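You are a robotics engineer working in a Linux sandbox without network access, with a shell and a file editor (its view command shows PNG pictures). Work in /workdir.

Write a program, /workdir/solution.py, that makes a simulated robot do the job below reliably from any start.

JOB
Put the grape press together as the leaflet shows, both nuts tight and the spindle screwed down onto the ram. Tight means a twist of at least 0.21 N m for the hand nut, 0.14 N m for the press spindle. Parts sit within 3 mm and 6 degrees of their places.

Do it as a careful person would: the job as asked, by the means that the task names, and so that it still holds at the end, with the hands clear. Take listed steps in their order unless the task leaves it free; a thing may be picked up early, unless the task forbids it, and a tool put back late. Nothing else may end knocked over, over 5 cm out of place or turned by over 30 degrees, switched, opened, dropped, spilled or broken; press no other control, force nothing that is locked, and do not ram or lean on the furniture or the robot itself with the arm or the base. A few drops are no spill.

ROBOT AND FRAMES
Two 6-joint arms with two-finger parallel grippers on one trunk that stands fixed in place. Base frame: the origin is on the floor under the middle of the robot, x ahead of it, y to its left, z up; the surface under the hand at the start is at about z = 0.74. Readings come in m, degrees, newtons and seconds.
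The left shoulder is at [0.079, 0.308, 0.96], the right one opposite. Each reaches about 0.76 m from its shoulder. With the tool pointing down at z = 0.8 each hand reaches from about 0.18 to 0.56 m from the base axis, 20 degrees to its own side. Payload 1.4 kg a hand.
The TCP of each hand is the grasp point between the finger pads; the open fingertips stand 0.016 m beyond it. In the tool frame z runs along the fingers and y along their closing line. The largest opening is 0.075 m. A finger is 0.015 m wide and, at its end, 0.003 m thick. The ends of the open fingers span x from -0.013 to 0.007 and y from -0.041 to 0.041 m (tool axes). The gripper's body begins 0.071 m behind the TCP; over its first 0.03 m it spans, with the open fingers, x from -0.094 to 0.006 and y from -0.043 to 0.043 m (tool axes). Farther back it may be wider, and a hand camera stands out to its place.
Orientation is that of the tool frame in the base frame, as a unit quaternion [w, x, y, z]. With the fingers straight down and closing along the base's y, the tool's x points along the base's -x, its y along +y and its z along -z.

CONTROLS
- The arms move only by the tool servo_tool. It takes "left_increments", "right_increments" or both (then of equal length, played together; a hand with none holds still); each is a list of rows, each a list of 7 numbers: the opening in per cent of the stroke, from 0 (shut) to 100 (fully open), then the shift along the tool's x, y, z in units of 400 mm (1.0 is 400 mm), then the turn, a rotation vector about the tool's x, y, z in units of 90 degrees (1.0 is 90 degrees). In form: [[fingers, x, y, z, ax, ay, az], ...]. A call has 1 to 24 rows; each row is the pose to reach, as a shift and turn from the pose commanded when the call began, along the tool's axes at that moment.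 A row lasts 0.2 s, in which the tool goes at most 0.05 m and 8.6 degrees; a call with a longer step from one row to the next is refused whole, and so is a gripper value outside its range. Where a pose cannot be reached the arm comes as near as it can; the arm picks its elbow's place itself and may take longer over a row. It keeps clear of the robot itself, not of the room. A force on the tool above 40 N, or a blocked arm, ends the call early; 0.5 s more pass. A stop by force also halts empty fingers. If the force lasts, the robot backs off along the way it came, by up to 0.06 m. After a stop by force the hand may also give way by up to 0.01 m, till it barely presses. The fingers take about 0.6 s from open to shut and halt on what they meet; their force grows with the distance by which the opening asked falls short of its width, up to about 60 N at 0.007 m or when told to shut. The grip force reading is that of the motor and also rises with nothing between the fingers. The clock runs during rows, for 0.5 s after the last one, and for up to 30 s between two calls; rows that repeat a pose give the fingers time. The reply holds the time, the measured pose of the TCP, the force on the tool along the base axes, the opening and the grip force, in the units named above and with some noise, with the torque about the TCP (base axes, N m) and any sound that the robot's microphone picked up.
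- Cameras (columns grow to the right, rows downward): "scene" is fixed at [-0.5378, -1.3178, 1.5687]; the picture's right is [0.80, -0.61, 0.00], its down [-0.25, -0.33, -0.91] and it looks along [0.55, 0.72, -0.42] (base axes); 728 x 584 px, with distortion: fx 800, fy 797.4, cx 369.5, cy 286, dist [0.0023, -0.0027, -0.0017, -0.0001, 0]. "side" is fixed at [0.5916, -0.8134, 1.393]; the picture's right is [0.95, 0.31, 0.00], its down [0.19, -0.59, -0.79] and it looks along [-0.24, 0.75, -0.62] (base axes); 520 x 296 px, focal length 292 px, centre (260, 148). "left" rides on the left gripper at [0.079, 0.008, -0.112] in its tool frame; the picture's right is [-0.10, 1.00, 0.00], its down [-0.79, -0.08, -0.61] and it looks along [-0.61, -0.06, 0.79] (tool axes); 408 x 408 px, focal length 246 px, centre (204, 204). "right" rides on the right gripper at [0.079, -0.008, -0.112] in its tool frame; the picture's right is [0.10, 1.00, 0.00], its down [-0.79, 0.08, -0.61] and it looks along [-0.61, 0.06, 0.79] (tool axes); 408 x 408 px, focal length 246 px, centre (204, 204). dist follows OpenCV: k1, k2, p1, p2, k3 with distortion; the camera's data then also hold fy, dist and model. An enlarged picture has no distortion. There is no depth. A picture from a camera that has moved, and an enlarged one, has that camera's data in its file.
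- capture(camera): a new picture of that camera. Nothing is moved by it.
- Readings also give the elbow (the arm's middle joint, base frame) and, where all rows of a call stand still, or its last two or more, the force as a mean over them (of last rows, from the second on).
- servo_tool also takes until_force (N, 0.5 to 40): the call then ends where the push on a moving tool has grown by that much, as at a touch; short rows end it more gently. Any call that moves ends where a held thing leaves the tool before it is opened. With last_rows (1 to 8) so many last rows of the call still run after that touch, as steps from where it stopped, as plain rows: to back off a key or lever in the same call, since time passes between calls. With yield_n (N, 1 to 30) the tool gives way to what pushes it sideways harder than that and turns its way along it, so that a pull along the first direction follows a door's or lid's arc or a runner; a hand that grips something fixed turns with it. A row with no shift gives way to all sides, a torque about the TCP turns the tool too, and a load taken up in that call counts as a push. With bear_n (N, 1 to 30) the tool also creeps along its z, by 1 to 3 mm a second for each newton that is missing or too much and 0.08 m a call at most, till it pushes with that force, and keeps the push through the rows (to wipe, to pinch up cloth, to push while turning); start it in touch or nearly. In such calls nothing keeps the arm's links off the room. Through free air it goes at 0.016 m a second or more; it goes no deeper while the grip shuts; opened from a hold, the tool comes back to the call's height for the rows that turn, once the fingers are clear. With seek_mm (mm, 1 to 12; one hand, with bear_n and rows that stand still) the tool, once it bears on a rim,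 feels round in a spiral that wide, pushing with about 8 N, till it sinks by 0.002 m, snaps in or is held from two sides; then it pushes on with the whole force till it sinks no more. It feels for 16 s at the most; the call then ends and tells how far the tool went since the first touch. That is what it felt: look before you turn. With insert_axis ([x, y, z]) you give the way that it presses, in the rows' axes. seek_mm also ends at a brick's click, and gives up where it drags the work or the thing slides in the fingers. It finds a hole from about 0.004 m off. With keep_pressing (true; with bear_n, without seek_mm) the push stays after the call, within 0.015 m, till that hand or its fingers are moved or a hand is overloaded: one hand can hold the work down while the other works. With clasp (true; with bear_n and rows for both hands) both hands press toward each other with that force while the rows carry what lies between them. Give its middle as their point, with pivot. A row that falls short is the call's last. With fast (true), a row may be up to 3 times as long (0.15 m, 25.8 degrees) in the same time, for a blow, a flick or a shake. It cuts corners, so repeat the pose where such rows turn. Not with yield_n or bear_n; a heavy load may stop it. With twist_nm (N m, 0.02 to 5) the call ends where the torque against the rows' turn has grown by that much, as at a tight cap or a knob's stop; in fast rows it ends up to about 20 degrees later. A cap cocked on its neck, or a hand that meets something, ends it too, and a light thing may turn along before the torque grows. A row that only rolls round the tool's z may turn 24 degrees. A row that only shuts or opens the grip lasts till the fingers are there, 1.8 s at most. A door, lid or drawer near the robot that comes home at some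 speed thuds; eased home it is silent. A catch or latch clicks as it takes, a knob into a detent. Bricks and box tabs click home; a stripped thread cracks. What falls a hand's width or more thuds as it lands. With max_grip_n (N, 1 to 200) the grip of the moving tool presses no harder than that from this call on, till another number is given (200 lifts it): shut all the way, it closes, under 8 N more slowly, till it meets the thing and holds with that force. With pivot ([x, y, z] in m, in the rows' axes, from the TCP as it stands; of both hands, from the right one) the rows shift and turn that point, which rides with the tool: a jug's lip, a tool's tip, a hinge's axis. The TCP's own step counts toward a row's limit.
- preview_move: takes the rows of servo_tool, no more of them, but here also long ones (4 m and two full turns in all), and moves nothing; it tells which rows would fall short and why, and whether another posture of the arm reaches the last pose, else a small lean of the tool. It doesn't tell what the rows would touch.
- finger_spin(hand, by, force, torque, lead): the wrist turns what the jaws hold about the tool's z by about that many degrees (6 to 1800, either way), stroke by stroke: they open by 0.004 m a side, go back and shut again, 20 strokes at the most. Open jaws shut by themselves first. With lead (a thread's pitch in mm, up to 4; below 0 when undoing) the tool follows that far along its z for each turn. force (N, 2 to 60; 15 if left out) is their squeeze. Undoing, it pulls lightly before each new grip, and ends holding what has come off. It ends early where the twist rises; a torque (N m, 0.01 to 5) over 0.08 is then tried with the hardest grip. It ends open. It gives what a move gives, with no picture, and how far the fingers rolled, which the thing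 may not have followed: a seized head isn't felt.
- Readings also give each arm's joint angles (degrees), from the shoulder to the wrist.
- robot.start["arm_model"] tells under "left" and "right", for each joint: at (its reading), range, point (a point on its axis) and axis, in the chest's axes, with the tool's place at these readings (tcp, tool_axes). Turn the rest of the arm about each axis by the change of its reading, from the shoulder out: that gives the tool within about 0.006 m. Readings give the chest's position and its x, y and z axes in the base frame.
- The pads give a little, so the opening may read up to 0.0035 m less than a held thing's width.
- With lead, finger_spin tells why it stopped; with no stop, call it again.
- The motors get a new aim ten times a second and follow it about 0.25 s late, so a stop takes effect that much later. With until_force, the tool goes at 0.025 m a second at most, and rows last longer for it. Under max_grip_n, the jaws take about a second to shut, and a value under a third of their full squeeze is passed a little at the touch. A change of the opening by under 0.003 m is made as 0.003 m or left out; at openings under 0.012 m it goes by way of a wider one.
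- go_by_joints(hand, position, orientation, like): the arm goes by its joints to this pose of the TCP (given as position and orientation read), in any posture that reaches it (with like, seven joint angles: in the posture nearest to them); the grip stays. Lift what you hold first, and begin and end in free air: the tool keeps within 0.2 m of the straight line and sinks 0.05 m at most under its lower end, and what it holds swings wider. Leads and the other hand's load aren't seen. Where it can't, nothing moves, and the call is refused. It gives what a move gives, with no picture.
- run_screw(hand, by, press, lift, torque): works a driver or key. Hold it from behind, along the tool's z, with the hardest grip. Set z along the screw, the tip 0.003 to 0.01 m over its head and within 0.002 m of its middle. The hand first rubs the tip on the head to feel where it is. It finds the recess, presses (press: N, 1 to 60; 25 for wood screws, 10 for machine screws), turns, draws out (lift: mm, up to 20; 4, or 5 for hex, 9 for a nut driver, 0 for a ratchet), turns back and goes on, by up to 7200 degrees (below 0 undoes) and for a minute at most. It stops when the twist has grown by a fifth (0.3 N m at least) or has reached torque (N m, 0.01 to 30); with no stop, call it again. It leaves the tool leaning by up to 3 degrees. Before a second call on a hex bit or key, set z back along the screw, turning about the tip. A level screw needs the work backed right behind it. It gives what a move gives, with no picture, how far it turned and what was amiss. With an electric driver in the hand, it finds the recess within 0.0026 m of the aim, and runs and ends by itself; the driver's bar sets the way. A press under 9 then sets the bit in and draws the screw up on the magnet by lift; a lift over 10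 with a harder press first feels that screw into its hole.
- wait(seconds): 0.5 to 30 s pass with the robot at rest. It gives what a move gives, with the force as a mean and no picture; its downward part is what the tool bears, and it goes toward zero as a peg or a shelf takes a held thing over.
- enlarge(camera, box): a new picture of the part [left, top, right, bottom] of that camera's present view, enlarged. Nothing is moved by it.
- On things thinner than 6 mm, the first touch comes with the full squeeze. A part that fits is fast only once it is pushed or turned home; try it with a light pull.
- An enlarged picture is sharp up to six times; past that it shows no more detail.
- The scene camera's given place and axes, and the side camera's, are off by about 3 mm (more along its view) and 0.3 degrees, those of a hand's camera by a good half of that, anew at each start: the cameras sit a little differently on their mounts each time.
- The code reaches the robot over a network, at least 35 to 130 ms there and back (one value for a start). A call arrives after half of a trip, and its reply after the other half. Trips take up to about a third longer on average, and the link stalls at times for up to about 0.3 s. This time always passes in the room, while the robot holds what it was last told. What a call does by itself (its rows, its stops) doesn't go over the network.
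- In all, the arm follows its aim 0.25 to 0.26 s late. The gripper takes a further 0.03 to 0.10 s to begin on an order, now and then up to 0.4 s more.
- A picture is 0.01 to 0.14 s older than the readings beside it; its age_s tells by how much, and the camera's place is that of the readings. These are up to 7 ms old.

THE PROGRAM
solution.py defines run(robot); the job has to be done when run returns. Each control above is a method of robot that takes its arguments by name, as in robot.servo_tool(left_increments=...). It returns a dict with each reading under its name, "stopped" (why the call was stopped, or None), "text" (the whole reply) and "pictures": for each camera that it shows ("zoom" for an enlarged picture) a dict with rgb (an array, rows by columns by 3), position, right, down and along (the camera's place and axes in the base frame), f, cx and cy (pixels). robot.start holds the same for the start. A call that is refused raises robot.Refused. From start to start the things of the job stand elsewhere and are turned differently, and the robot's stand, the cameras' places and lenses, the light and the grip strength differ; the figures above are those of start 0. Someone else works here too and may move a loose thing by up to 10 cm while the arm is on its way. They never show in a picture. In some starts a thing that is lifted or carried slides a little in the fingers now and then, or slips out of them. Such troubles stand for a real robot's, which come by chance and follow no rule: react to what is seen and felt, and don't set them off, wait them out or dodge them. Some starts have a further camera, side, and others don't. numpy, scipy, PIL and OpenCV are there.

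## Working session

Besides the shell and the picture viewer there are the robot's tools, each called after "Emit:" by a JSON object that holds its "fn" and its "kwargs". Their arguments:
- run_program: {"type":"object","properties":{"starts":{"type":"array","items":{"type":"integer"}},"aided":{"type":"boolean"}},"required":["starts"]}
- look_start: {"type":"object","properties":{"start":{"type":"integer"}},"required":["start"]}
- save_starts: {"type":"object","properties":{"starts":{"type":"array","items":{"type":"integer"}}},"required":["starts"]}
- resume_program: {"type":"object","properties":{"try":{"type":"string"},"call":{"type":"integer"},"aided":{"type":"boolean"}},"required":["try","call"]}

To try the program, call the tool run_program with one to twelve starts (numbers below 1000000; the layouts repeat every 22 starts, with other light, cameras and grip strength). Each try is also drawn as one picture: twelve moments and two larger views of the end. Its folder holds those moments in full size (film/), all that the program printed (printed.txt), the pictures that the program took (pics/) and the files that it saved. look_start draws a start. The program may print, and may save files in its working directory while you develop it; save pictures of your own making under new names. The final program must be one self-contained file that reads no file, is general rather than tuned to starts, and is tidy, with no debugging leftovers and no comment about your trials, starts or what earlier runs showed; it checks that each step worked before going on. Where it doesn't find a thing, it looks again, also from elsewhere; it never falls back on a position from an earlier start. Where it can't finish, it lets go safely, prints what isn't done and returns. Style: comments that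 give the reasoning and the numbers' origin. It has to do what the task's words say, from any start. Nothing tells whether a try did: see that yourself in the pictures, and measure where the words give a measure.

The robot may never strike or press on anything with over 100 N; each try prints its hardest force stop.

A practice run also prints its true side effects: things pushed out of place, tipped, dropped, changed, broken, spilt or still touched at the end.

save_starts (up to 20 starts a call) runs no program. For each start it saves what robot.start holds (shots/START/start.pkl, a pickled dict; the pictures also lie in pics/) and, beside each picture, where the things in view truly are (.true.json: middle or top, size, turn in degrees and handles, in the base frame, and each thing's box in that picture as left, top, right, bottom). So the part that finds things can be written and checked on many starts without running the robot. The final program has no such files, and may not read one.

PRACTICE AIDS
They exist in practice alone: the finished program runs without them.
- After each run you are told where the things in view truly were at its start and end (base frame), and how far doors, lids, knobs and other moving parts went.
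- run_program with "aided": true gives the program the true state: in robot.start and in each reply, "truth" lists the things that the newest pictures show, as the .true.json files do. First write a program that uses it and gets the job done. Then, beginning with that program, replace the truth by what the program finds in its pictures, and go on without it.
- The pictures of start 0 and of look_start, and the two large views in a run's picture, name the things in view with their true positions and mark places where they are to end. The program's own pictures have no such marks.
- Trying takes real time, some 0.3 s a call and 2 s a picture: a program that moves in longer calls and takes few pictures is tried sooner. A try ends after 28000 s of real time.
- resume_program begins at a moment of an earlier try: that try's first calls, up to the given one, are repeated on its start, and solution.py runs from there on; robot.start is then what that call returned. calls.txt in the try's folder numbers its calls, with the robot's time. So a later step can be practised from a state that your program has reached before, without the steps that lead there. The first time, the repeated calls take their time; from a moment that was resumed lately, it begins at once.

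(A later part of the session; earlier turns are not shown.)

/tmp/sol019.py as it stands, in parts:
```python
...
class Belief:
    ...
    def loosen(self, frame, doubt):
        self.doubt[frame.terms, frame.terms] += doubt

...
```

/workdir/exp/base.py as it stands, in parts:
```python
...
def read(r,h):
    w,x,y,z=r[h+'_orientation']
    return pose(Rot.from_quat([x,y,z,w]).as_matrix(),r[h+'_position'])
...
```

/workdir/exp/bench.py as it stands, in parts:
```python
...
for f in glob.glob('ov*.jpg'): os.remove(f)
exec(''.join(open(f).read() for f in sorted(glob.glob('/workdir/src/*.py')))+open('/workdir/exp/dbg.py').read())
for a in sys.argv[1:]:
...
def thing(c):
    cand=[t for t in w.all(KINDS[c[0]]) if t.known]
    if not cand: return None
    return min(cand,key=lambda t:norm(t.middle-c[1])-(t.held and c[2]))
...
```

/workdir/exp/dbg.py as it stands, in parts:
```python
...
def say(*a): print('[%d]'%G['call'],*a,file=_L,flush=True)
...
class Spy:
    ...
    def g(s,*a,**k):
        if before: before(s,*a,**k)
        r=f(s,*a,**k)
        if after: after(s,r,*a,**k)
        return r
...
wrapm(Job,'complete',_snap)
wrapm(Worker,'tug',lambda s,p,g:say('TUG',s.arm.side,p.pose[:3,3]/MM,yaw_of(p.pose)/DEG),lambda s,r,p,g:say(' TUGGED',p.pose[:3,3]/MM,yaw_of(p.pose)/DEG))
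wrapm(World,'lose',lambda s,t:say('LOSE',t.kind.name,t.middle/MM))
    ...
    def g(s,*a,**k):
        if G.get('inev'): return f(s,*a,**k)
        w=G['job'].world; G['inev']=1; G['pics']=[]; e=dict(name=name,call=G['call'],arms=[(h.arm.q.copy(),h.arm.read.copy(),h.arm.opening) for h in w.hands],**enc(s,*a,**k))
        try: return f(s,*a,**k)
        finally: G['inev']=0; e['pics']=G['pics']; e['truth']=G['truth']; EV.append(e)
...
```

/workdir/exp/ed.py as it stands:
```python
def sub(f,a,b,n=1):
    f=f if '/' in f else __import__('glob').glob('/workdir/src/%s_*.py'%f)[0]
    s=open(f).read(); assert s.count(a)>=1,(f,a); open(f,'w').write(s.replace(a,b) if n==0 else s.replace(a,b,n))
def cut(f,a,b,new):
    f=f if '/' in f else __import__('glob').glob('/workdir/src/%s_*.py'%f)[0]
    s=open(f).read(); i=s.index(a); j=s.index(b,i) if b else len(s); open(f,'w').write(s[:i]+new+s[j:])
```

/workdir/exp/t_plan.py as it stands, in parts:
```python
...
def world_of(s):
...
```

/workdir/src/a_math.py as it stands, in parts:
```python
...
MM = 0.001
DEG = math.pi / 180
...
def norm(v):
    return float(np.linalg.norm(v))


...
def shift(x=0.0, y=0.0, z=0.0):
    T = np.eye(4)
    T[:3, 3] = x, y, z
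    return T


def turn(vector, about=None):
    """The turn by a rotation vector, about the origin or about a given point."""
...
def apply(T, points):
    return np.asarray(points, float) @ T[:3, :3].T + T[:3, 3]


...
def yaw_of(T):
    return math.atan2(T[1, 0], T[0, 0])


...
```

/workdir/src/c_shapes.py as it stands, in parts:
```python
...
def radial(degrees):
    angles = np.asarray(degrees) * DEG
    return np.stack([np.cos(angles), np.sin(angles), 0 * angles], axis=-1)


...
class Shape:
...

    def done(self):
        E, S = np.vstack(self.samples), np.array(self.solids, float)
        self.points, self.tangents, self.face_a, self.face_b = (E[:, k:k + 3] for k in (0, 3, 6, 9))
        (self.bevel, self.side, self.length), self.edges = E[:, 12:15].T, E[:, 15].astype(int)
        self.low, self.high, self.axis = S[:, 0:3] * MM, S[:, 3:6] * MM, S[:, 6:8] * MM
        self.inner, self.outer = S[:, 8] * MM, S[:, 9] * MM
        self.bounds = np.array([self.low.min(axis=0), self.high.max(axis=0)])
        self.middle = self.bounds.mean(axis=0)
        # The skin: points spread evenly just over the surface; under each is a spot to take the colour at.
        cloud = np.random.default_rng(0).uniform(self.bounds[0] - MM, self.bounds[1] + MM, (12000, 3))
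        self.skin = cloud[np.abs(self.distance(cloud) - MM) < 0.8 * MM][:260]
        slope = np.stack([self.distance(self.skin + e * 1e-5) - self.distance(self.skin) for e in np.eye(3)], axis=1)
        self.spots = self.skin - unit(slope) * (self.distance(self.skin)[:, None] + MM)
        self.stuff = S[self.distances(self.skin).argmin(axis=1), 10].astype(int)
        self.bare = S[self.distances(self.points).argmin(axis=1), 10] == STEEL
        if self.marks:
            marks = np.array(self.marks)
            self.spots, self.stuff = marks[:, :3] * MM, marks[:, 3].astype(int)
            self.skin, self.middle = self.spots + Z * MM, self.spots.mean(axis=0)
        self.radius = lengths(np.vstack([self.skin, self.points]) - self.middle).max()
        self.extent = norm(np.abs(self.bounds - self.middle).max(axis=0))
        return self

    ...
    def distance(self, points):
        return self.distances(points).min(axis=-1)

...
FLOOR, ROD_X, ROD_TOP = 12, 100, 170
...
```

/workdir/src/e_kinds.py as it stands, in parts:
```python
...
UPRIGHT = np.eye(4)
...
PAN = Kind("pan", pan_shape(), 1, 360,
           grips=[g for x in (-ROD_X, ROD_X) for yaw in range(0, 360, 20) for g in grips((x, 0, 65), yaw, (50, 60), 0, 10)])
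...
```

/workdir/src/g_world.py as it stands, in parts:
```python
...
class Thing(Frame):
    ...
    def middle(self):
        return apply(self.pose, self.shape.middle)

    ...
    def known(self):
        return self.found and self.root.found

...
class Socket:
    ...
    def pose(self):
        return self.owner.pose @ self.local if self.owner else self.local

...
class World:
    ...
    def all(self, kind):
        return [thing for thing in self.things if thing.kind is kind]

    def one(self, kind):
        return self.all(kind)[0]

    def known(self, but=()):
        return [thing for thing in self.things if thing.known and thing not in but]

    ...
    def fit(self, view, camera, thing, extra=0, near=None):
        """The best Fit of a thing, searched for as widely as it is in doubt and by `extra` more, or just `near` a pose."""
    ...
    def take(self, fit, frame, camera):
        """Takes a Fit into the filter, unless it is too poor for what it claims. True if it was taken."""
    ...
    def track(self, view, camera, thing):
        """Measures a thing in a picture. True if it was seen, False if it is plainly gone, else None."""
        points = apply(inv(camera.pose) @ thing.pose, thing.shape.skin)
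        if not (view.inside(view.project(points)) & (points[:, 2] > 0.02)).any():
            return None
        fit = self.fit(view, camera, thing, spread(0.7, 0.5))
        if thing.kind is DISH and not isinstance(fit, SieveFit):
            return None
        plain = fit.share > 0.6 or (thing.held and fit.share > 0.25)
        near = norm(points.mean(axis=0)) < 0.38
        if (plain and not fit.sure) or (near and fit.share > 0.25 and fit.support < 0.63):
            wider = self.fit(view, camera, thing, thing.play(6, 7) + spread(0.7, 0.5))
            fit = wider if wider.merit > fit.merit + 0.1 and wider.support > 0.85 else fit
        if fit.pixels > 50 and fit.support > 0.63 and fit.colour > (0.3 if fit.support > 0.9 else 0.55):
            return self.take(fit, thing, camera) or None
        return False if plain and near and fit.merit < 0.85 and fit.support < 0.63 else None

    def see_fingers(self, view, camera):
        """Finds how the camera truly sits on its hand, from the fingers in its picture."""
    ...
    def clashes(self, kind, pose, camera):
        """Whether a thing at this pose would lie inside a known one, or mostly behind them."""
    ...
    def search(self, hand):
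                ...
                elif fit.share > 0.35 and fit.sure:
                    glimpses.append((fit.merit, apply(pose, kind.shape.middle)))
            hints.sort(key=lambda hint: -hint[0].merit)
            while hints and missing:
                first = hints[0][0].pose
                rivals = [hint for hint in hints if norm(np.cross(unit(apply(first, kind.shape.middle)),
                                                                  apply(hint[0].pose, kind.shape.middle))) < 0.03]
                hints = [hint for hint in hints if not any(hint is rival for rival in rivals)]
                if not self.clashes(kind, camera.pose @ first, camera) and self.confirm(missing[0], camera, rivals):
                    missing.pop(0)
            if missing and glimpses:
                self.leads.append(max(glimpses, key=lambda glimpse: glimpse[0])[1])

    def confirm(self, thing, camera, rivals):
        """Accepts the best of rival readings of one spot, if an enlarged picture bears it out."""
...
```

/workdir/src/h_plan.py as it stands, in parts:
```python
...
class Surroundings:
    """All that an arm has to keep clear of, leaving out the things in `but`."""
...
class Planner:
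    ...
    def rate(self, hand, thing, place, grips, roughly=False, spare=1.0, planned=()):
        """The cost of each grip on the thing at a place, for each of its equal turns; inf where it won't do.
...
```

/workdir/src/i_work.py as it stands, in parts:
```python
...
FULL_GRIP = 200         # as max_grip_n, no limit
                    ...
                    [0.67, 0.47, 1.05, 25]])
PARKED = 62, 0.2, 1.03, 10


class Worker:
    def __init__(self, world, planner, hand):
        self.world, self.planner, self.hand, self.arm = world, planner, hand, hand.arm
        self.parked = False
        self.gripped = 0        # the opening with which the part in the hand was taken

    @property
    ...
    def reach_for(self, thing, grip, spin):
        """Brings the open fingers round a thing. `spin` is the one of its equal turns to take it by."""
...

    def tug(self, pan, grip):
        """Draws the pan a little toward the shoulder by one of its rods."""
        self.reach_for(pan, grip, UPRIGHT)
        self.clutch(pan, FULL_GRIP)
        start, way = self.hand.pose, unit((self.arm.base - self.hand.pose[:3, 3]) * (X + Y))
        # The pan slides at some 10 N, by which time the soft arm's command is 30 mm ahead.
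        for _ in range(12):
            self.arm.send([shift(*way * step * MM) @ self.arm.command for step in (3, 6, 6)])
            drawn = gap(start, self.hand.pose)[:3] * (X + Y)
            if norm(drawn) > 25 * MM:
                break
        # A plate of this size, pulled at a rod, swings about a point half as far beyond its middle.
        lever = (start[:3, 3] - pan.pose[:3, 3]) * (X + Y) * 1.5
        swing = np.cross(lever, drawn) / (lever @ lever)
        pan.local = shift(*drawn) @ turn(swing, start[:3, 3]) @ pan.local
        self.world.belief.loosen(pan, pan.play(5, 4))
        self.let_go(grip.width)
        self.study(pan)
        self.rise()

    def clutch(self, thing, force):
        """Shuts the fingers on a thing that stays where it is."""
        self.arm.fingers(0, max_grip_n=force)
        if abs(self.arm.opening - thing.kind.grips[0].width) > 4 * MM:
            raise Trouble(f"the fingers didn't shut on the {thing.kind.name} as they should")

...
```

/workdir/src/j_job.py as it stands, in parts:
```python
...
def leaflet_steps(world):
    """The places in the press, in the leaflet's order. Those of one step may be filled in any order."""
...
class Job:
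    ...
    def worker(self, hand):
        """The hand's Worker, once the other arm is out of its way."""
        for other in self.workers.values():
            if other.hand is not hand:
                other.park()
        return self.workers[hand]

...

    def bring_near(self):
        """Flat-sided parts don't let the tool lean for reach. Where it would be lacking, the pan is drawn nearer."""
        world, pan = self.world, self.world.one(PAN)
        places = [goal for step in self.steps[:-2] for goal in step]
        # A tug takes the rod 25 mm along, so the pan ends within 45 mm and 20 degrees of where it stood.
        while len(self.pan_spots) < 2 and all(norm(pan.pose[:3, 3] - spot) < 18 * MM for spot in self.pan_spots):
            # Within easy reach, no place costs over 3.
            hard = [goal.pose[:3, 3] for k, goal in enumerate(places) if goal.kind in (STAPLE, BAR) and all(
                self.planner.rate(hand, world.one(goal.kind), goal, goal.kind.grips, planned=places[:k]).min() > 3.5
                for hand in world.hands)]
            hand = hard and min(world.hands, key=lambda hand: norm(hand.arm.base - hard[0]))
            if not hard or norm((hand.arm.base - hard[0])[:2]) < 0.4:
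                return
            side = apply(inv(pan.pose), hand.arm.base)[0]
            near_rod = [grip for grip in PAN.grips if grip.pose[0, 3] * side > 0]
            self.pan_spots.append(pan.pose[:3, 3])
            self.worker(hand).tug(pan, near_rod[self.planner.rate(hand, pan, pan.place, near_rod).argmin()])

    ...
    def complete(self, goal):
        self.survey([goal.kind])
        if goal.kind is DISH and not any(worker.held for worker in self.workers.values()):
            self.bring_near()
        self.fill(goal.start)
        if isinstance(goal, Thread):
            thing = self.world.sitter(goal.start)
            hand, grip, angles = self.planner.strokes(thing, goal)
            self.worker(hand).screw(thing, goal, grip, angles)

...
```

```bash
cd /workdir; export OMP_NUM_THREADS=1 OPENBLAS_NUM_THREADS=1; python3 - <<'E'
exec(open('/workdir/exp/ed.py').read())
sub('g','''                if not self.clashes(kind, camera.pose @ first, camera) and self.confirm(missing[0], camera, rivals):
                    missing.pop(0)
''','''                if self.clashes(kind, camera.pose @ first, camera):
                    continue
                if self.confirm(missing[0], camera, rivals):
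                    missing.pop(0)
''')
sub('g','''            self.take(fit, thing, camera)
        return thing.found''','''            self.take(fit, thing, camera)
        elif rivals[0][0].sure and fit.support > 0.62 and fit.colour > 0.9:
            self.leads.append(apply(pose, thing.shape.middle))
        return thing.found''')
cut('i','''    def tug(self, pan, grip):''','''        # The pan slides at''','''    def tug(self, pan, grip, way):
        """Draws the pan a little that way by one of its rods."""
        self.reach_for(pan, grip, UPRIGHT)
        self.clutch(pan, FULL_GRIP)
        start = self.hand.pose
''')
sub('i','if norm(drawn) > 25 * MM:','if norm(drawn) > TUG:')
cut('i','''        # A plate of this size''','''        self.world.belief.loosen(pan''','''        pan.local = dragged(pan.local, start[:3, 3], drawn)
''')
sub('i','''PARKED = 62, 0.2, 1.03, 10
''','''PARKED = 62, 0.2, 1.03, 10
TUG = 25 * MM           # how far the pan's rod is drawn at a time


def dragged(pose, rod, drawn):
    """The pan's pose once a rod has been drawn aside. A plate of this size swings about a point half as far beyond its middle."""
    lever = (rod - pose[:3, 3]) * (X + Y) * 1.5
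    return shift(*drawn) @ turn(np.cross(lever, drawn) / (lever @ lever), rod) @ pose
''')
cut('j','''    def bring_near(self):''','''    def done(''','''    def best_tug(self):
        """The hand, Grip and way of the tug that eases the hard places in the press the most; None if none helps."""
        world, pan, stands = self.world, self.world.one(PAN), self.world.one(PAN).local
        places = [goal.start for step in self.steps for goal in step]

        def hardness(k):
            # Within easy reach no place costs over 3. Round parts let the tool lean for reach, and get by with more.
            kind = places[k].kind
            cost = min(self.planner.rate(hand, world.one(kind), places[k], kind.grips, planned=places[:k]).min() for hand in world.hands)
            return np.clip(cost - (6 if kind.round else 3.5), 0, 10)

        hard, best = [k for k in range(len(places)) if hardness(k)], None
        least = sum(map(hardness, hard))
        others = [world.trunk] + [(thing.shape, thing.pose) for thing in world.known([pan])]
        for side in (-1, 1) if hard else ():
            grips = [grip for grip in PAN.grips if grip.pose[0, 3] * side > 0]
            costs = np.array([self.planner.rate(hand, pan, pan.place, grips)[:, 0] for hand in world.hands])
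            hand, grip = np.unravel_index(costs.argmin(), costs.shape)
            # The pan is pulled, not pushed: pushed, it would swing to either side.
            for heading in range(-70, 71, 35) if costs.min() < np.inf else ():
                way = stands[:3, :3] @ radial(heading) * side
                pan.local = dragged(stands, apply(stands, X * side * ROD_X * MM), way * TUG)
                left = sum(map(hardness, hard)) + abs(heading) / 1000
                if left < least and Surroundings.distance(apply(pan.local, pan.shape.skin), 0, others) > 3 * MM:
                    least, best = left, (world.hands[hand], grips[grip], way)
                pan.local = stands
        return best

    def place_pan(self):
        """Draws the pan a little aside if a place in the press is too far from the arms or too close to the trunk."""
        pan = self.world.one(PAN)
        # After two tugs at the most, the pan is within 45 mm and 20 degrees of where it stood.
        while len(self.pan_spots) < 2 and all(norm(pan.pose[:3, 3] - spot) < 18 * MM for spot in self.pan_spots):
            tug = self.best_tug()
            if not tug:
                break
            self.pan_spots.append(pan.pose[:3, 3])
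            self.worker(tug[0]).tug(pan, *tug[1:])

''')
sub('j','self.bring_near()','self.place_pan()')
sub('/workdir/exp/dbg.py',"lambda s,p,g:say('TUG',s.arm.side,p.pose[:3,3]/MM,yaw_of(p.pose)/DEG),lambda s,r,p,g:","lambda s,p,g,w:say('TUG',s.arm.side,p.pose[:3,3]/MM,yaw_of(p.pose)/DEG,w),lambda s,r,p,g,w:")
E
cat > exp/t_tug.py <<'E'
exec(open('/workdir/exp/t_plan.py').read().split("if __name__")[0])
for s in map(int,sys.argv[1:]):
    w=world_of(s); job=Job(w.robot); job.world=w; job.planner=Planner(w); job.steps=leaflet_steps(w); pan=w.one(PAN); t0=time.time()
    if not pan.known: continue
    places=[g.start for st in job.steps for g in st]
    H=lambda: ' '.join('%.1f'%min(job.planner.rate(h,w.one(p.kind),p,p.kind.grips,planned=places[:k]).min() for h in w.hands) for k,p in enumerate(places))
    o=H(); p0=pan.pose[:3,3].copy()
    for i in range(2):
        t=job.best_tug() if norm(pan.pose[:3,3]-p0)<.018 else None
        if not t: break
        pan.local=dragged(pan.local,(pan.pose@t[1].pose)[:3,3],t[2]*.028); o+='\n    %s %s -> %s %s'%(t[0].arm.side,t[2][:2].round(1),((pan.pose[:3,3]-p0)/MM)[:2].round(),H())
    print(s,'%.0fs'%(time.time()-t0),p0[:2].round(2),o,flush=True)
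E
(timeout 560 python3 exp/t_tug.py 0 1 2 3 4 5 6 7 8 9 > /tmp/o1 2>&1 &); timeout 560 python3 exp/t_tug.py 10 11 12 13 14 15 16 17 18 19 > /tmp/o2 2>&1; sleep 20; cat /tmp/o1 /tmp/o2
```

```text
0 6s [0.48 0.04] 2.4 1.3 1.1 1.3 1.6 0.2 0.5 0.5 0.6 0.2 0.4 0.1
1 6s [0.43 0.2 ] 2.2 0.9 0.9 1.2 1.4 0.1 0.5 0.5 0.1 0.0 0.2 0.1
2 8s [0.55 0.16] 2.3 0.9 1.5 4.2 2.4 0.3 2.5 0.5 0.3 1.9 0.1 0.1
    right [-1.   0.1] -> [-28.   3.] 2.2 0.9 1.4 1.6 2.0 0.2 2.5 0.5 0.3 1.8 0.0 0.1
3 5s [0.52 0.13] 2.8 1.3 1.1 1.3 1.8 0.2 0.5 0.6 0.7 0.2 0.5 0.1
4 8s [0.37 0.02] 2.2 0.9 0.9 1.2 1.6 0.1 0.5 0.5 0.2 0.0 0.0 0.1
5 8s [0.58 0.15] 3.1 1.4 1.5 1.6 2.2 0.4 0.6 2.3 inf 0.5 0.7 0.1
    left [-0.9  0.4] -> [-9. 11.] 2.8 1.3 1.5 1.5 2.1 0.3 0.5 2.3 2.7 0.4 0.7 0.1
6 6s [0.49 0.24] 2.5 1.1 0.9 1.2 1.6 0.1 0.5 0.5 0.5 0.2 0.3 0.1
7 8s [0.34 0.08] 2.2 1.0 0.9 1.2 1.2 0.0 0.5 0.5 0.0 0.0 0.2 0.1
8 6s [0.48 0.18] 2.4 1.3 0.9 1.2 1.7 0.1 0.5 0.5 0.3 0.1 0.3 0.2
9 5s [0.49 0.27] 2.2 1.3 0.9 1.2 1.2 0.1 0.5 2.4 0.1 0.0 0.5 0.1
10 8s [0.39 0.09] 2.2 0.9 1.4 1.2 1.2 0.0 2.0 0.5 0.1 0.4 0.0 0.1
11 8s [0.4  0.11] 2.2 1.3 0.9 1.2 1.4 0.1 0.5 0.5 0.1 0.0 0.2 0.1
12 8s [0.41 0.15] 2.2 1.3 0.9 1.3 1.2 0.0 0.5 0.5 0.1 0.0 0.3 2.2
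13 7s [0.44 0.01] 2.2 0.9 1.4 1.3 1.5 0.2 2.1 0.5 0.3 0.8 0.1 0.1
14 7s [ 0.43 -0.09] 2.2 1.3 0.9 1.2 1.6 0.1 0.5 2.1 0.1 0.0 0.3 0.1
15 10s [0.27 0.34] 2.2 1.2 0.9 1.2 1.2 0.0 0.6 inf 0.0 0.0 0.0 0.1
    left [0.8 0.6] -> [21. 18.] 2.2 0.9 0.9 1.2 1.2 0.0 0.6 1.5 0.0 0.0 0.0 0.1
16 6s [0.48 0.07] 2.2 1.3 0.9 1.7 1.2 0.2 0.5 2.7 0.2 0.0 0.9 0.1
17 7s [0.38 0.15] 2.2 0.9 0.9 1.2 1.3 0.0 0.5 0.5 0.0 0.0 0.1 0.1
18 7s [0.42 0.05] 2.2 0.9 1.4 1.2 1.3 0.1 0.6 0.5 0.2 0.4 0.1 0.1
19 5s [ 0.49 -0.02] 2.2 1.2 1.4 1.4 1.8 0.3 0.5 0.5 0.7 0.4 0.3 0.1
```

```bash
cd /workdir; ls; ls src; wc -l src/*; cat build.sh; ls runs 2>/dev/null | tail -5
```

```text
build.sh
exp
mine
mont.py
old
pics
resume.sh
runs
shots
solution.py
src
start0
a_math.py
b_arm.py
c_shapes.py
d_vision.py
e_kinds.py
f_belief.py
g_world.py
h_plan.py
i_work.py
j_job.py
   123 src/a_math.py
   290 src/b_arm.py
   354 src/c_shapes.py
   315 src/d_vision.py
   128 src/e_kinds.py
   120 src/f_belief.py
   501 src/g_world.py
   277 src/h_plan.py
   349 src/i_work.py
   254 src/j_job.py
  2711 total
#!/bin/bash
cd /workdir; cat src/*.py "$@" > solution.py; python3 -m pyflakes solution.py 2>/dev/null | head; python3 -c "import ast;ast.parse(open('/workdir/solution.py').read())"
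028_start36
029_start15
030_start17
031_start17
032_start17
```

```bash
cd /workdir; cat src/e_kinds.py
```

```text
# ---------------------------------------------------------------------------
# The kinds of things: how they lie on the table, and where the fingers can take them
# ---------------------------------------------------------------------------
TABLE = 0.74
UPRIGHT = np.eye(4)
LEANS = range(-50, 71, 10)
LEVEL = [side * lean for side in (-1, 1) for lean in range(50, 141, 15)]     # for a round part that lies on its side


def tipped(axis, degrees, height):
    """A way to lie: tipped about an axis, with the origin that many mm over the table."""
    return shift(0, 0, height * MM) @ turn(axis * degrees * DEG)


class Grip:
    """A pose of the tool in a part's frame, with the part's width there."""

    def __init__(self, pose, width, cost=0.0, square=None):
        self.pose, self.width, self.cost, self.square = pose, width, cost, square or self

    @cached_property
    def makeshifts(self):
        """The same grip a little askew or shallower, for tight spots. Shutting the fingers squares the part up."""
        grips = []
        for tip, cant, twist, back in itertools.product((0, 5), (0, -12, 12, -22, 22), (0, -15, 15, -30, 30), (0, 3)):
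            askew = turn(Z * twist * DEG) @ turn(np.array([cant, -tip, 0]) * DEG, Z * 8 * MM)
            back += abs(cant) * DEG * self.width / MM / 3
            grips.append(Grip(self.pose @ askew @ shift(0, 0, -back * MM), self.width + (abs(cant) + abs(twist) / 2) / 8 * MM,
                              self.cost + (abs(cant) + abs(twist)) / 8 + back / 4, self))
        return grips


def grips(point, yaw, leans, depth, width, cost=0.0):
    """Grips with the pads on either side of `point` (mm), which lies `depth` beyond the TCP.

    The tool leans about its closing line, which gains reach. Leaning backward costs more: it puts the
    fingers between the camera and the part's lower end.
    """
    return [Grip(placed(*np.array(point) * MM, yaw * DEG) @ turn(Y * (180 - lean) * DEG) @ shift(0, 0, -depth * MM),
                 width * MM, cost + min(abs(lean), 90) * (0.01 if lean > 0 else 0.04)) for lean in leans]


class Kind:
    """`period` is the turn about its z (degrees) after which it looks the same; 0 for a smooth round thing.

    `rests` are the ways it usually lies, `falls` those after a fall. It may be set down in the first few of
    them, at the costs given in `wobbles`.
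    `mass` (kg) is reckoned from how far it makes the arm sag.
    """

    def __init__(self, name, shape, count, period, mass=0.0, rests=(UPRIGHT,), falls=(), grips=(), wobbles=(0,)):
        self.name, self.shape, self.count, self.period, self.mass = name, shape, count, period, mass
        self.rests, self.falls, self.grips, self.wobbles = list(rests), list(falls), grips, wobbles
        self.round = period < 90
        self.turns = spins(2, np.arange(0, 360, 15 if self.round else period) * DEG)    # all as good as each other
        self.stuff = int(np.bincount(shape.stuff, TELLING[shape.stuff]).argmax())

    def lying(self, step, rests):
        """Its poses on the table, `step` degrees apart, each with its middle over the origin."""
        poses = []
        for rest in rests:
            standing = abs(rest[2, 2]) > 0.99
            yaws = np.arange(0, max(self.period, 1) if standing else 360, step)
            rolls = (0, self.period / 2) if self.round and self.period and not standing else (0,)
            for yaw, roll in itertools.product(yaws, rolls):
                pose = turn(Z * yaw * DEG) @ rest @ turn(Z * roll * DEG)
                poses.append(shift(*-apply(pose, self.shape.middle)[:2], TABLE) @ pose)
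        return poses

    @cached_property
    def tumbles(self):
        """Its poses at any slant, some 22 degrees apart, each with its middle at the origin."""
        poses = []
        for tilt in np.linspace(0, math.pi, 9):
            for yaw in np.linspace(0, math.tau, max(1, round(16 * math.sin(tilt))), endpoint=False):
                rolls = [0] if self.round else np.arange(0, self.period, 22.5) * DEG
                poses += [turn(Z * yaw) @ turn(Y * tilt) @ turn(Z * roll) @ shift(*-self.shape.middle) for roll in rolls]
        return poses

    def stance(self, pose):
        """The pose with a round thing's roll taken out, so that its y lies level."""
        if not self.round:
            return pose
        axis, T = pose[:3, 2], pose.copy()
        T[:3, 1] = unit(np.cross(axis, X) if abs(axis[2]) > 0.9 else np.cross(Z, axis))
        T[:3, 0] = np.cross(T[:3, 1], axis)
        return T


# The grips keep the fingertips 3 mm or more over what the part stands on, at any lean.
PAN = Kind("pan", pan_shape(), 1, 360,
           grips=[g for x in (-ROD_X, ROD_X) for yaw in range(0, 360, 20) for g in grips((x, 0, 65), yaw, (50, 60), 0, 10)])
LEAFLET = Kind("leaflet", leaflet_shape(), 1, 360, rests=[tipped(X, 60, 5)])
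HOLDER = Kind("parts holder", holder_shape(), 1, 360)
TUBE_STAND = Kind("spacer holder", tube_stand_shape(), 1, 180)
LADEN_STAND = tube_stand_shape(laden=True)      # white on a pale table, it is easier to spot by its tubes
DISH = Kind("strainer dish", dish_shape(), 1, 0, 0.06,
            grips=[g for y in (-53.5, 53.5) for g in grips((0, y, 13), 0, LEANS[4:], 10, 3)])
SIEVE = sieve_shape()
HALF = Kind("basket half", half_shape(), 2, 360, 0.17, falls=[tipped(Y, 90, 66.3), tipped(Y, -90, -1.4)],
            grips=[g for stave in range(-60, 61, 20) for side in (-90, 90)
                   for g in grips(61.7 * radial(stave) + Z * 75, stave + side, LEANS[4:], 4, 8, abs(stave) / 60)]
            + [g for y in (-71, 71) for yaw in (0, 180) for g in grips((EYE_X, y, 72), yaw, LEANS[6:], 6, 29, 4)]
            # For a half that lies down: an end stave by its free edge, or a stave by its lower end.
            + [g for end in (-1, 1) for side in (-1, 1)
               for g in grips(61.7 * radial(80 * end) + Z * 38, 80 * end - 90 * side, side * end * np.arange(45, 136, 15), 9, 8, 2)]
            + [g for stave in (-60, 60) for side in (-90, 90)
               for g in grips(61.7 * radial(stave) + Z * 10, stave + side, (-150, -130, -110, 110, 130, 150), 4, 8, 2)])
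STAPLE = Kind("staple", staple_shape(), 2, 180, 0.03, [UPRIGHT, tipped(X, 90, 6)], wobbles=(7, 0.5),
              grips=grips((0, 0, 31.5), 90, range(-30, 31, 10), 9.5, 32) + grips((0, 0, 34), 0, LEANS, 10, 12, 0.5)
              + [g for side in (-1, 1) for g in grips((0, -2.5 * side, 31.5), 90, side * np.arange(40, 131, 10), 11, 32)]
              + grips((0, 0, 37.7), 0, LEANS[5:], 10, 12, 1.5))
RAM = Kind("ram", ram_shape(), 1, 0, 0.12, falls=[tipped(Y, 111, 50.8)], wobbles=(0, 1),
           grips=grips((0, 0, 88), 0, LEANS, 4, 30) + grips((0, 0, 85), 0, LEVEL, 6, 30, 2))
TUBE = Kind("spacer tube", tube_shape(), 2, 0, 0.05, falls=[tipped(Y, 90, 9.5)], wobbles=(1, 2),
            grips=grips((0, 0, 100), 0, LEANS, 4, 19) + grips((0, 0, 80), 0, LEANS, 4, 19, 0.7)
            + grips((0, 0, 85), 0, LEVEL, 10, 19, 2))
BAR = Kind("crossbar", bar_shape(), 1, 180, 0.2,
           grips=[g for x in (0, -20, 20, -40, 40, -60, 60) for g in grips((x, 0, 15), 0, LEANS[1:10], 5, 30, abs(x) / 15)])
NUT = Kind("nut", nut_shape(), 2, 45, 0.02, falls=[tipped(Y, 90, 16), tipped(X, 180, NUT_HEIGHT)], wobbles=(0, 3),
           grips=grips((0, 0, 11.5), 0, LEANS, 10, 31) + grips((0, 0, 9), 0, [*LEVEL, -170, -150, 150, 170], 11, 31, 2))
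SPINDLE = Kind("spindle", spindle_shape(), 1, 60, 0.07, [tipped(Y, 73, 5), tipped(X, 180, SPINDLE_LENGTH), UPRIGHT],
               wobbles=(0, 3, 12), grips=grips((0, 0, 74.5), 0, range(-110, 131, 10), 6, 48)
               + [g for z in (25, 42) for side in (-1, 1) for g in grips((0, 0, z), 0, side * np.arange(50, 141, 10), 10, 11, 1)])
# Large things first: once they are known, their pieces can't be taken for small ones.
KINDS = PAN, LEAFLET, HALF, RAM, BAR, HOLDER, DISH, TUBE_STAND, TUBE, SPINDLE, NUT, STAPLE
```

```bash
cd /workdir; cat src/b_arm.py
```

```text
# ---------------------------------------------------------------------------
# The arms. Link lengths and joint ranges are those of robot.start["arm_model"], put in one
# form for both sides: yaw, three pitches, wrist yaw and roll.
# ---------------------------------------------------------------------------
SHOULDER = np.array([0.06, 0.3, 0.0])       # the left yaw axis, from the chest
SHOULDER_OFFSET, UPPER_ARM, WRIST_LINK = 0.02, 0.264, 0.074
FOREARM = np.array([-0.06, 0.0, 0.245])
WRIST_TO_TCP = np.array([0.044, 0.0, 0.1663])
# The yaw is kept to the front, and the elbow (straight at 14 degrees) always a little bent.
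LOWEST = np.array([-135, -86, 27, -86, -84, -116]) * DEG
HIGHEST = np.array([135, 116, 172, 86, 84, 116]) * DEG
# How far each joint's friction lets it stand from its command, as the readings show.
PLAY = np.array([0.2, 0.8, 0.5, 0.45, 0.45, 0.47]) * DEG
STIR = 0.04 * DEG                                   # less than this, a joint isn't asked to move
STIFFNESS = np.array([80, 80, 80, 10, 10, 10])      # N m per radian, from how far a push bends the arm
FRICTION_FORCE = 20                                 # N; a reading above this is no longer the joints' friction
STROKE = 0.075
ROW_SHIFT, ROW_TURN, MOST_ROWS = 0.048, 8.4 * DEG, 24   # just within what servo_tool takes

# A finger's sections as the cameras show them, in mm in the tool frame: z, front x, back x, thickness.
FINGER = np.array([[16, 6, -5, 2.5], [0, 6.5, -14.5, 4.5], [-20, 8, -32.5, 9.5], [-52, 6, -60, 22]])


def spins(axis, angles):
    """A stack of poses, turned about base axis 0, 1 or 2."""
    i, j = (axis + 1) % 3, (axis + 2) % 3
    T = np.tile(np.eye(4), np.shape(angles) + (1, 1))
    T[..., i, i] = T[..., j, j] = np.cos(angles)
    T[..., j, i] = np.sin(angles)
    T[..., i, j] = -T[..., j, i]
    return T


def finger_balls():
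    """Balls (x, y, z, radius) that fill the finger on the +y side of a shut gripper."""
    balls = []
    for z in (14.5, 10.5, 6, 0, -7, -15, -24, -35, -47):
        front, back, thick = (np.interp(-z, -FINGER[:, 0], FINGER[:, k]) for k in (1, 2, 3))
        count = math.ceil((front - back - thick) / max(4.0, 0.7 * thick)) + 1
        balls += [(x, thick / 2, z, thick / 2) for x in np.linspace(front - thick / 2, back + thick / 2, count)]
    return np.array(balls + [(-68, 10, -52, 10), (-84, 10, -52, 10)]) * MM


def body_balls(sign):
    """Balls for the gripper's body, its roll motor, and the camera on its stalk."""
    balls = [(x, y, -76, 17) for x in (-8, -32, -56, -80) for y in (-40, -14, 14, 40)]
    balls += [(-44, 0, z, 35) for z in (-105, -135)]
    balls += [(x, 4 * sign, -123, 7) for x in range(0, 71, 14)] + [(86, 8 * sign, -121, 14)]
    return np.array(balls) * MM


FINGER_BALLS = finger_balls()
FINGERS = 2 * len(FINGER_BALLS)
LINK_BALLS = {1: np.array([(0, 0, z, 45) for z in (120, 180)] + [(0, 0, 264, 55)]) * MM,
              2: np.array([(-55, 0, 20, 52)] + [(-60, 0, z, 34) for z in (75, 115, 155, 195)] + [(-60, 0, 245, 45)]) * MM,
              3: np.array([(0, 0, 74, 40), (-45, 0, 70, 36)]) * MM}
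# The shoulder's housing and the upper arm, as preview_move guards them: x, lowest z, highest z and radius of a rod.
OWN_LINKS = np.array([(15, -110, 14, 56), (8, -18, 264, 41)]) * MM


class Chain:
    """The geometry of one arm. Every method takes single values or stacks of them."""

    def __init__(self, side, chest):
        self.sign = 1 if side == "left" else -1
        self.base = np.asarray(chest, float) + SHOULDER * [1, self.sign, 1]
        self.body = body_balls(self.sign)

    def frames(self, q):
        """The frame of each joint, then that of the tool."""
        q = np.asarray(q)
        offsets = self.base, X * SHOULDER_OFFSET, Z * UPPER_ARM, FOREARM, Z * WRIST_LINK, 0 * Z
        frames, T = [], np.eye(4)
        for k, (axis, offset) in enumerate(zip((2, 1, 1, 1, 0, 2), offsets)):
            T = T @ shift(*offset) @ spins(axis, q[..., k])
            frames.append(T)
        return frames + [T @ shift(*WRIST_TO_TCP)]

    def tool(self, q):
        return self.frames(q)[-1]

    def jacobian(self, q):
        """How the TCP shifts and the tool turns (base axes) with each joint."""
        frames = self.frames(q)
        axes = [T[:3, axis] for T, axis in zip(frames, (2, 1, 1, 1, 0, 2))]
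        return np.array([np.r_[np.cross(a, frames[-1][:3, 3] - T[:3, 3]), a] for a, T in zip(axes, frames)]).T

    def joints(self, T):
        """The elbow-up joints for a tool pose. Out of reach, the elbow comes out straight."""
        R = T[..., :3, :3]
        wrist = T[..., :3, 3] - R @ WRIST_TO_TCP - self.base
        yaw = np.arctan2(wrist[..., 1], wrist[..., 0])
        L = spins(2, -yaw)[..., :3, :3] @ R
        pitch = np.arctan2(L[..., 0, 2], L[..., 2, 2]) % math.tau
        sideways = -np.arcsin(np.clip(L[..., 1, 2], -1, 1))
        roll = np.arctan2(L[..., 1, 0], L[..., 1, 1])
        out = np.hypot(wrist[..., 0], wrist[..., 1]) - SHOULDER_OFFSET - WRIST_LINK * np.sin(pitch)
        up = wrist[..., 2] - WRIST_LINK * np.cos(pitch)
        a, b = UPPER_ARM, norm(FOREARM)
        bend = np.arccos(np.clip((out ** 2 + up ** 2 - a * a - b * b) / (2 * a * b), -1, 1))
        shoulder = np.arctan2(out, up) - np.arctan2(b * np.sin(bend), a + b * np.cos(bend))
        elbow = bend + math.atan2(-FOREARM[0], FOREARM[2])
        return np.stack([yaw, shoulder, elbow, pitch - shoulder - elbow, sideways, roll], axis=-1)

    def balls(self, q, opening):
        """Centres and radii of balls that fill the arm: first the fingers, then the body, then the links."""
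        frames = self.frames(q)
        finger = FINGER_BALLS + [0, opening / 2, 0, 0]
        groups = [(frames[-1], np.vstack([finger, finger * [1, -1, 1, 1], self.body]))]
        groups += [(frames[k], balls) for k, balls in LINK_BALLS.items()]
        centres = [balls[:, :3] @ np.swapaxes(T[..., :3, :3], -1, -2) + T[..., None, :3, 3] for T, balls in groups]
        return np.concatenate(centres, axis=-2), np.concatenate([balls[:, 3] for _, balls in groups])

    def folded(self, q):
        """How far the gripper's body and camera are from the arm's own shoulder and upper arm."""
        frames, rooms = self.frames(q), []
        for frame, (x, low, high, radius) in zip(frames, OWN_LINKS):
            T = np.linalg.inv(frame) @ frames[-1]
            points = self.body[:, :3] @ np.swapaxes(T[..., :3, :3], -1, -2) + T[..., None, :3, 3] - X * x
            points[..., 2] -= np.clip(points[..., 2], low, high)
            rooms.append((lengths(points) - self.body[:, 3] - radius).min(axis=-1))
        return np.minimum(*rooms)


def slack(q):
    """How far the joint nearest to an end of its range is from it; below zero, the pose is out of reach."""
    return np.minimum(q - LOWEST, HIGHEST - q).min(axis=-1)


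def row_lengths(poses):
    """The steps from pose to pose, as shares of the longest row."""
    steps = np.array([gap(A, B) for A, B in zip(poses, poses[1:])])
    return np.maximum(lengths(steps[:, :3]) / ROW_SHIFT, lengths(steps[:, 3:]) / ROW_TURN)


def read_pose(reply, side):
    w, *v = unit(reply[side + "_orientation"])
    return shift(*reply[side + "_position"]) @ turn(unit(v) * 2 * math.atan2(norm(v), w))


class Trouble(Exception):
    """A step didn't work out. The job takes stock and tries it again."""


class Arm(Chain):
    """Drives one arm to joint values as they are read, making up for the joints' friction and sag.

    A joint stays put while its command lies within a band round it, and trails at that band's end when
    it moves. The band's middle and half width (play) are learnt as the arm works.
    """

    def __init__(self, robot, side):
        super().__init__(side, robot.start["chest position"])
        self.robot, self.side = robot, side
        self.note(robot.start)
        self.command = self.read.copy()
        self.width = STROKE                  # the opening asked for
        self.weight, self.lever = 0.0, 0 * Z
        self.forget()

    def forget(self):
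        self.band = np.c_[np.zeros(6), PLAY]
        self.band_doubt = np.tile(np.diag([0.3 * DEG, 0.2 * DEG]) ** 2, (6, 1, 1))

    def note(self, reply):
        self.read = read_pose(reply, self.side)
        self.q = self.joints(self.read)
        self.angles = list(reply[self.side + "_joint angles"])
        self.opening = reply[self.side + "_opening"]
        self.force = norm(reply[self.side + "_ft_force"])
        self.torque = np.array(reply[self.side + "_ft_torque"])

    def arrived(self, reply, command, expected=()):
        """Takes in the reply to a move. True if it was stopped for an `expected` reason; other stops are Trouble."""
        self.note(reply)
        stopped = reply["stopped"]
        self.command = self.read.copy() if stopped else command     # as the robot has it
        if stopped and not any(reason in stopped for reason in expected):
            raise Trouble(f"the {self.side} arm was stopped: {stopped}")
        return bool(stopped)

    def send(self, poses, widths=None, **options):
        """Commands the poses, a row each. With twist_nm: True if a knob stood fast, so that the twist grew or the pads slipped."""
        plan = list(zip(poses, widths or [self.width] * len(poses)))
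        for first in range(0, len(plan), MOST_ROWS):
            part = plan[first:first + MOST_ROWS]
            steps = [(inv(self.command) @ T, width) for T, width in part]
            rows = [[100 * width / STROKE, *(D[:3, 3] / 0.4), *(turn_of(D) / (90 * DEG))] for D, width in steps]
            reply = self.robot.servo_tool(**{self.side + "_increments": np.array(rows).tolist()}, **options)
            command, self.width = part[-1]
            if self.arrived(reply, command, ("torque grew", "left the tool") if "twist_nm" in options else ()):
                return True
        return False

    def rows_through(self, commands):
        """Poses through the joint commands, as few as the length of a row allows."""
        poses, q = [self.command], self.joints(self.command)
        for goal in commands:
            for count in itertools.count(1):
                more = list(self.tool(np.linspace(q, goal, count + 1)[1:]))
                if row_lengths(poses[-1:] + more).max() <= 1:
                    break
            poses, q = poses + more, goal
        return poses[1:]

    def carry(self, mass, point=(0, 0, 0)):
        """Tells the arm what it bears from now on, and where in the tool frame."""
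        self.weight, self.lever = 9.81 * mass, np.array(point)
        self.band_doubt[1:4, 0, 0] += (0.2 * DEG) ** 2

    def sag(self, q):
        """How far the command has to lie from each joint for it to be in the middle of its band."""
        lift = np.r_[Z, np.cross(self.tool(q)[:3, :3] @ self.lever, Z)] * self.weight
        return self.band[:, 0] + lift @ self.jacobian(q) / STIFFNESS

    def lead(self, path):
        """Commands for a joint path, each at the end of the band toward which its joint moves."""
        play = self.band[:, 1]
        ahead = np.clip(self.joints(self.command) - self.q - self.sag(self.q), -play, play)
        commands, last = [], self.q
        for q in path:
            moving = np.abs(q - last) > STIR
            ahead = np.where(moving, play * np.sign(q - last), ahead)
            if not commands:
                commands.append(last + self.sag(last) + ahead)      # takes up the play, so all joints start together
            last = np.where(moving, q, last)
            commands.append(last + self.sag(last) + ahead)
        return commands

    def follow(self, path, **options):
        """Moves along a joint path."""
        far = min(1.0, norm(path[-1] - self.q) / (60 * DEG))
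        self.band_doubt += far * np.diag([0.2 * DEG, 0.08 * DEG]) ** 2
        poses = self.rows_through(self.lead(path))
        return self.send(poses + poses[-1:], **options)

    def jump(self, command):
        """A short step by joints: it is truer than rows are, and doesn't build on the last command."""
        T = self.tool(command)
        half = turn_of(T) / 2
        quaternion = [math.cos(norm(half)), *(unit(half) * math.sin(norm(half))).tolist()]
        try:
            reply = self.robot.go_by_joints(hand=self.side, position=T[:3, 3].tolist(), orientation=quaternion,
                                            like=self.angles)
        except self.robot.Refused:
            self.send(self.rows_through([command]))
        else:
            self.arrived(reply, T)

    def step(self, q):
        """One jump toward joint values. How far each joint gets tells where its band ends."""
        before, command = self.q, self.lead([q])[-1]
        self.jump(command)
        way = np.sign(q - before) * (np.abs(q - before) > STIR)
        # A joint that didn't stir has its band's end a little farther still.
        stuck = (self.q - before) * way < 0.75 * STIR
        surprise = command - self.q - self.sag(self.q) - way * (self.band[:, 1] - 2 * STIR * stuck)
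        for k in np.flatnonzero(way):
            h, P = np.array([1, way[k]]), self.band_doubt[k] + np.diag([0.05 * DEG, 0.01 * DEG]) ** 2
            gain = P @ h / (h @ P @ h + (0.13 * DEG) ** 2)
            self.band[k] += gain * surprise[k]
            self.band_doubt[k] = P - np.outer(gain, h @ P)
        self.band[:, 1] = np.clip(self.band[:, 1], 0.3 * PLAY, 3 * PLAY)

    def settle(self, q, within, tip=(0, 0, 0)):
        """Corrects in free air until `tip` (tool frame) is read that near its place, sideways.

        Height counts half as much, and a turn by a lever of 0.04 m.
        """
        goal, sizes = self.tool(q) @ shift(*tip), []
        for _ in range(6):
            error = gap(self.read @ shift(*tip), goal)
            sizes.append(max(norm(error[:2]), abs(error[2]) / 2, 0.04 * norm(error[3:])))
            # A joint that breaks loose may overshoot once; an arm that is held up stays far off.
            stuck = len(sizes) > 2 and min(sizes[-3:]) > max(4 * MM, within, 0.7 * sizes[-3])
            if stuck or self.force > FRICTION_FORCE:
                self.forget()
                raise Trouble(f"something holds the {self.side} arm up")
            if sizes[-1] < within:
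                break
            self.step(q)

    def relax(self):
        """Puts the command in the middle of the friction band, so that the arm pushes on nothing."""
        self.jump(self.q + self.sag(self.q))

    def fingers(self, width, **options):
        self.send([self.command], [min(width, STROKE)], **options)
```

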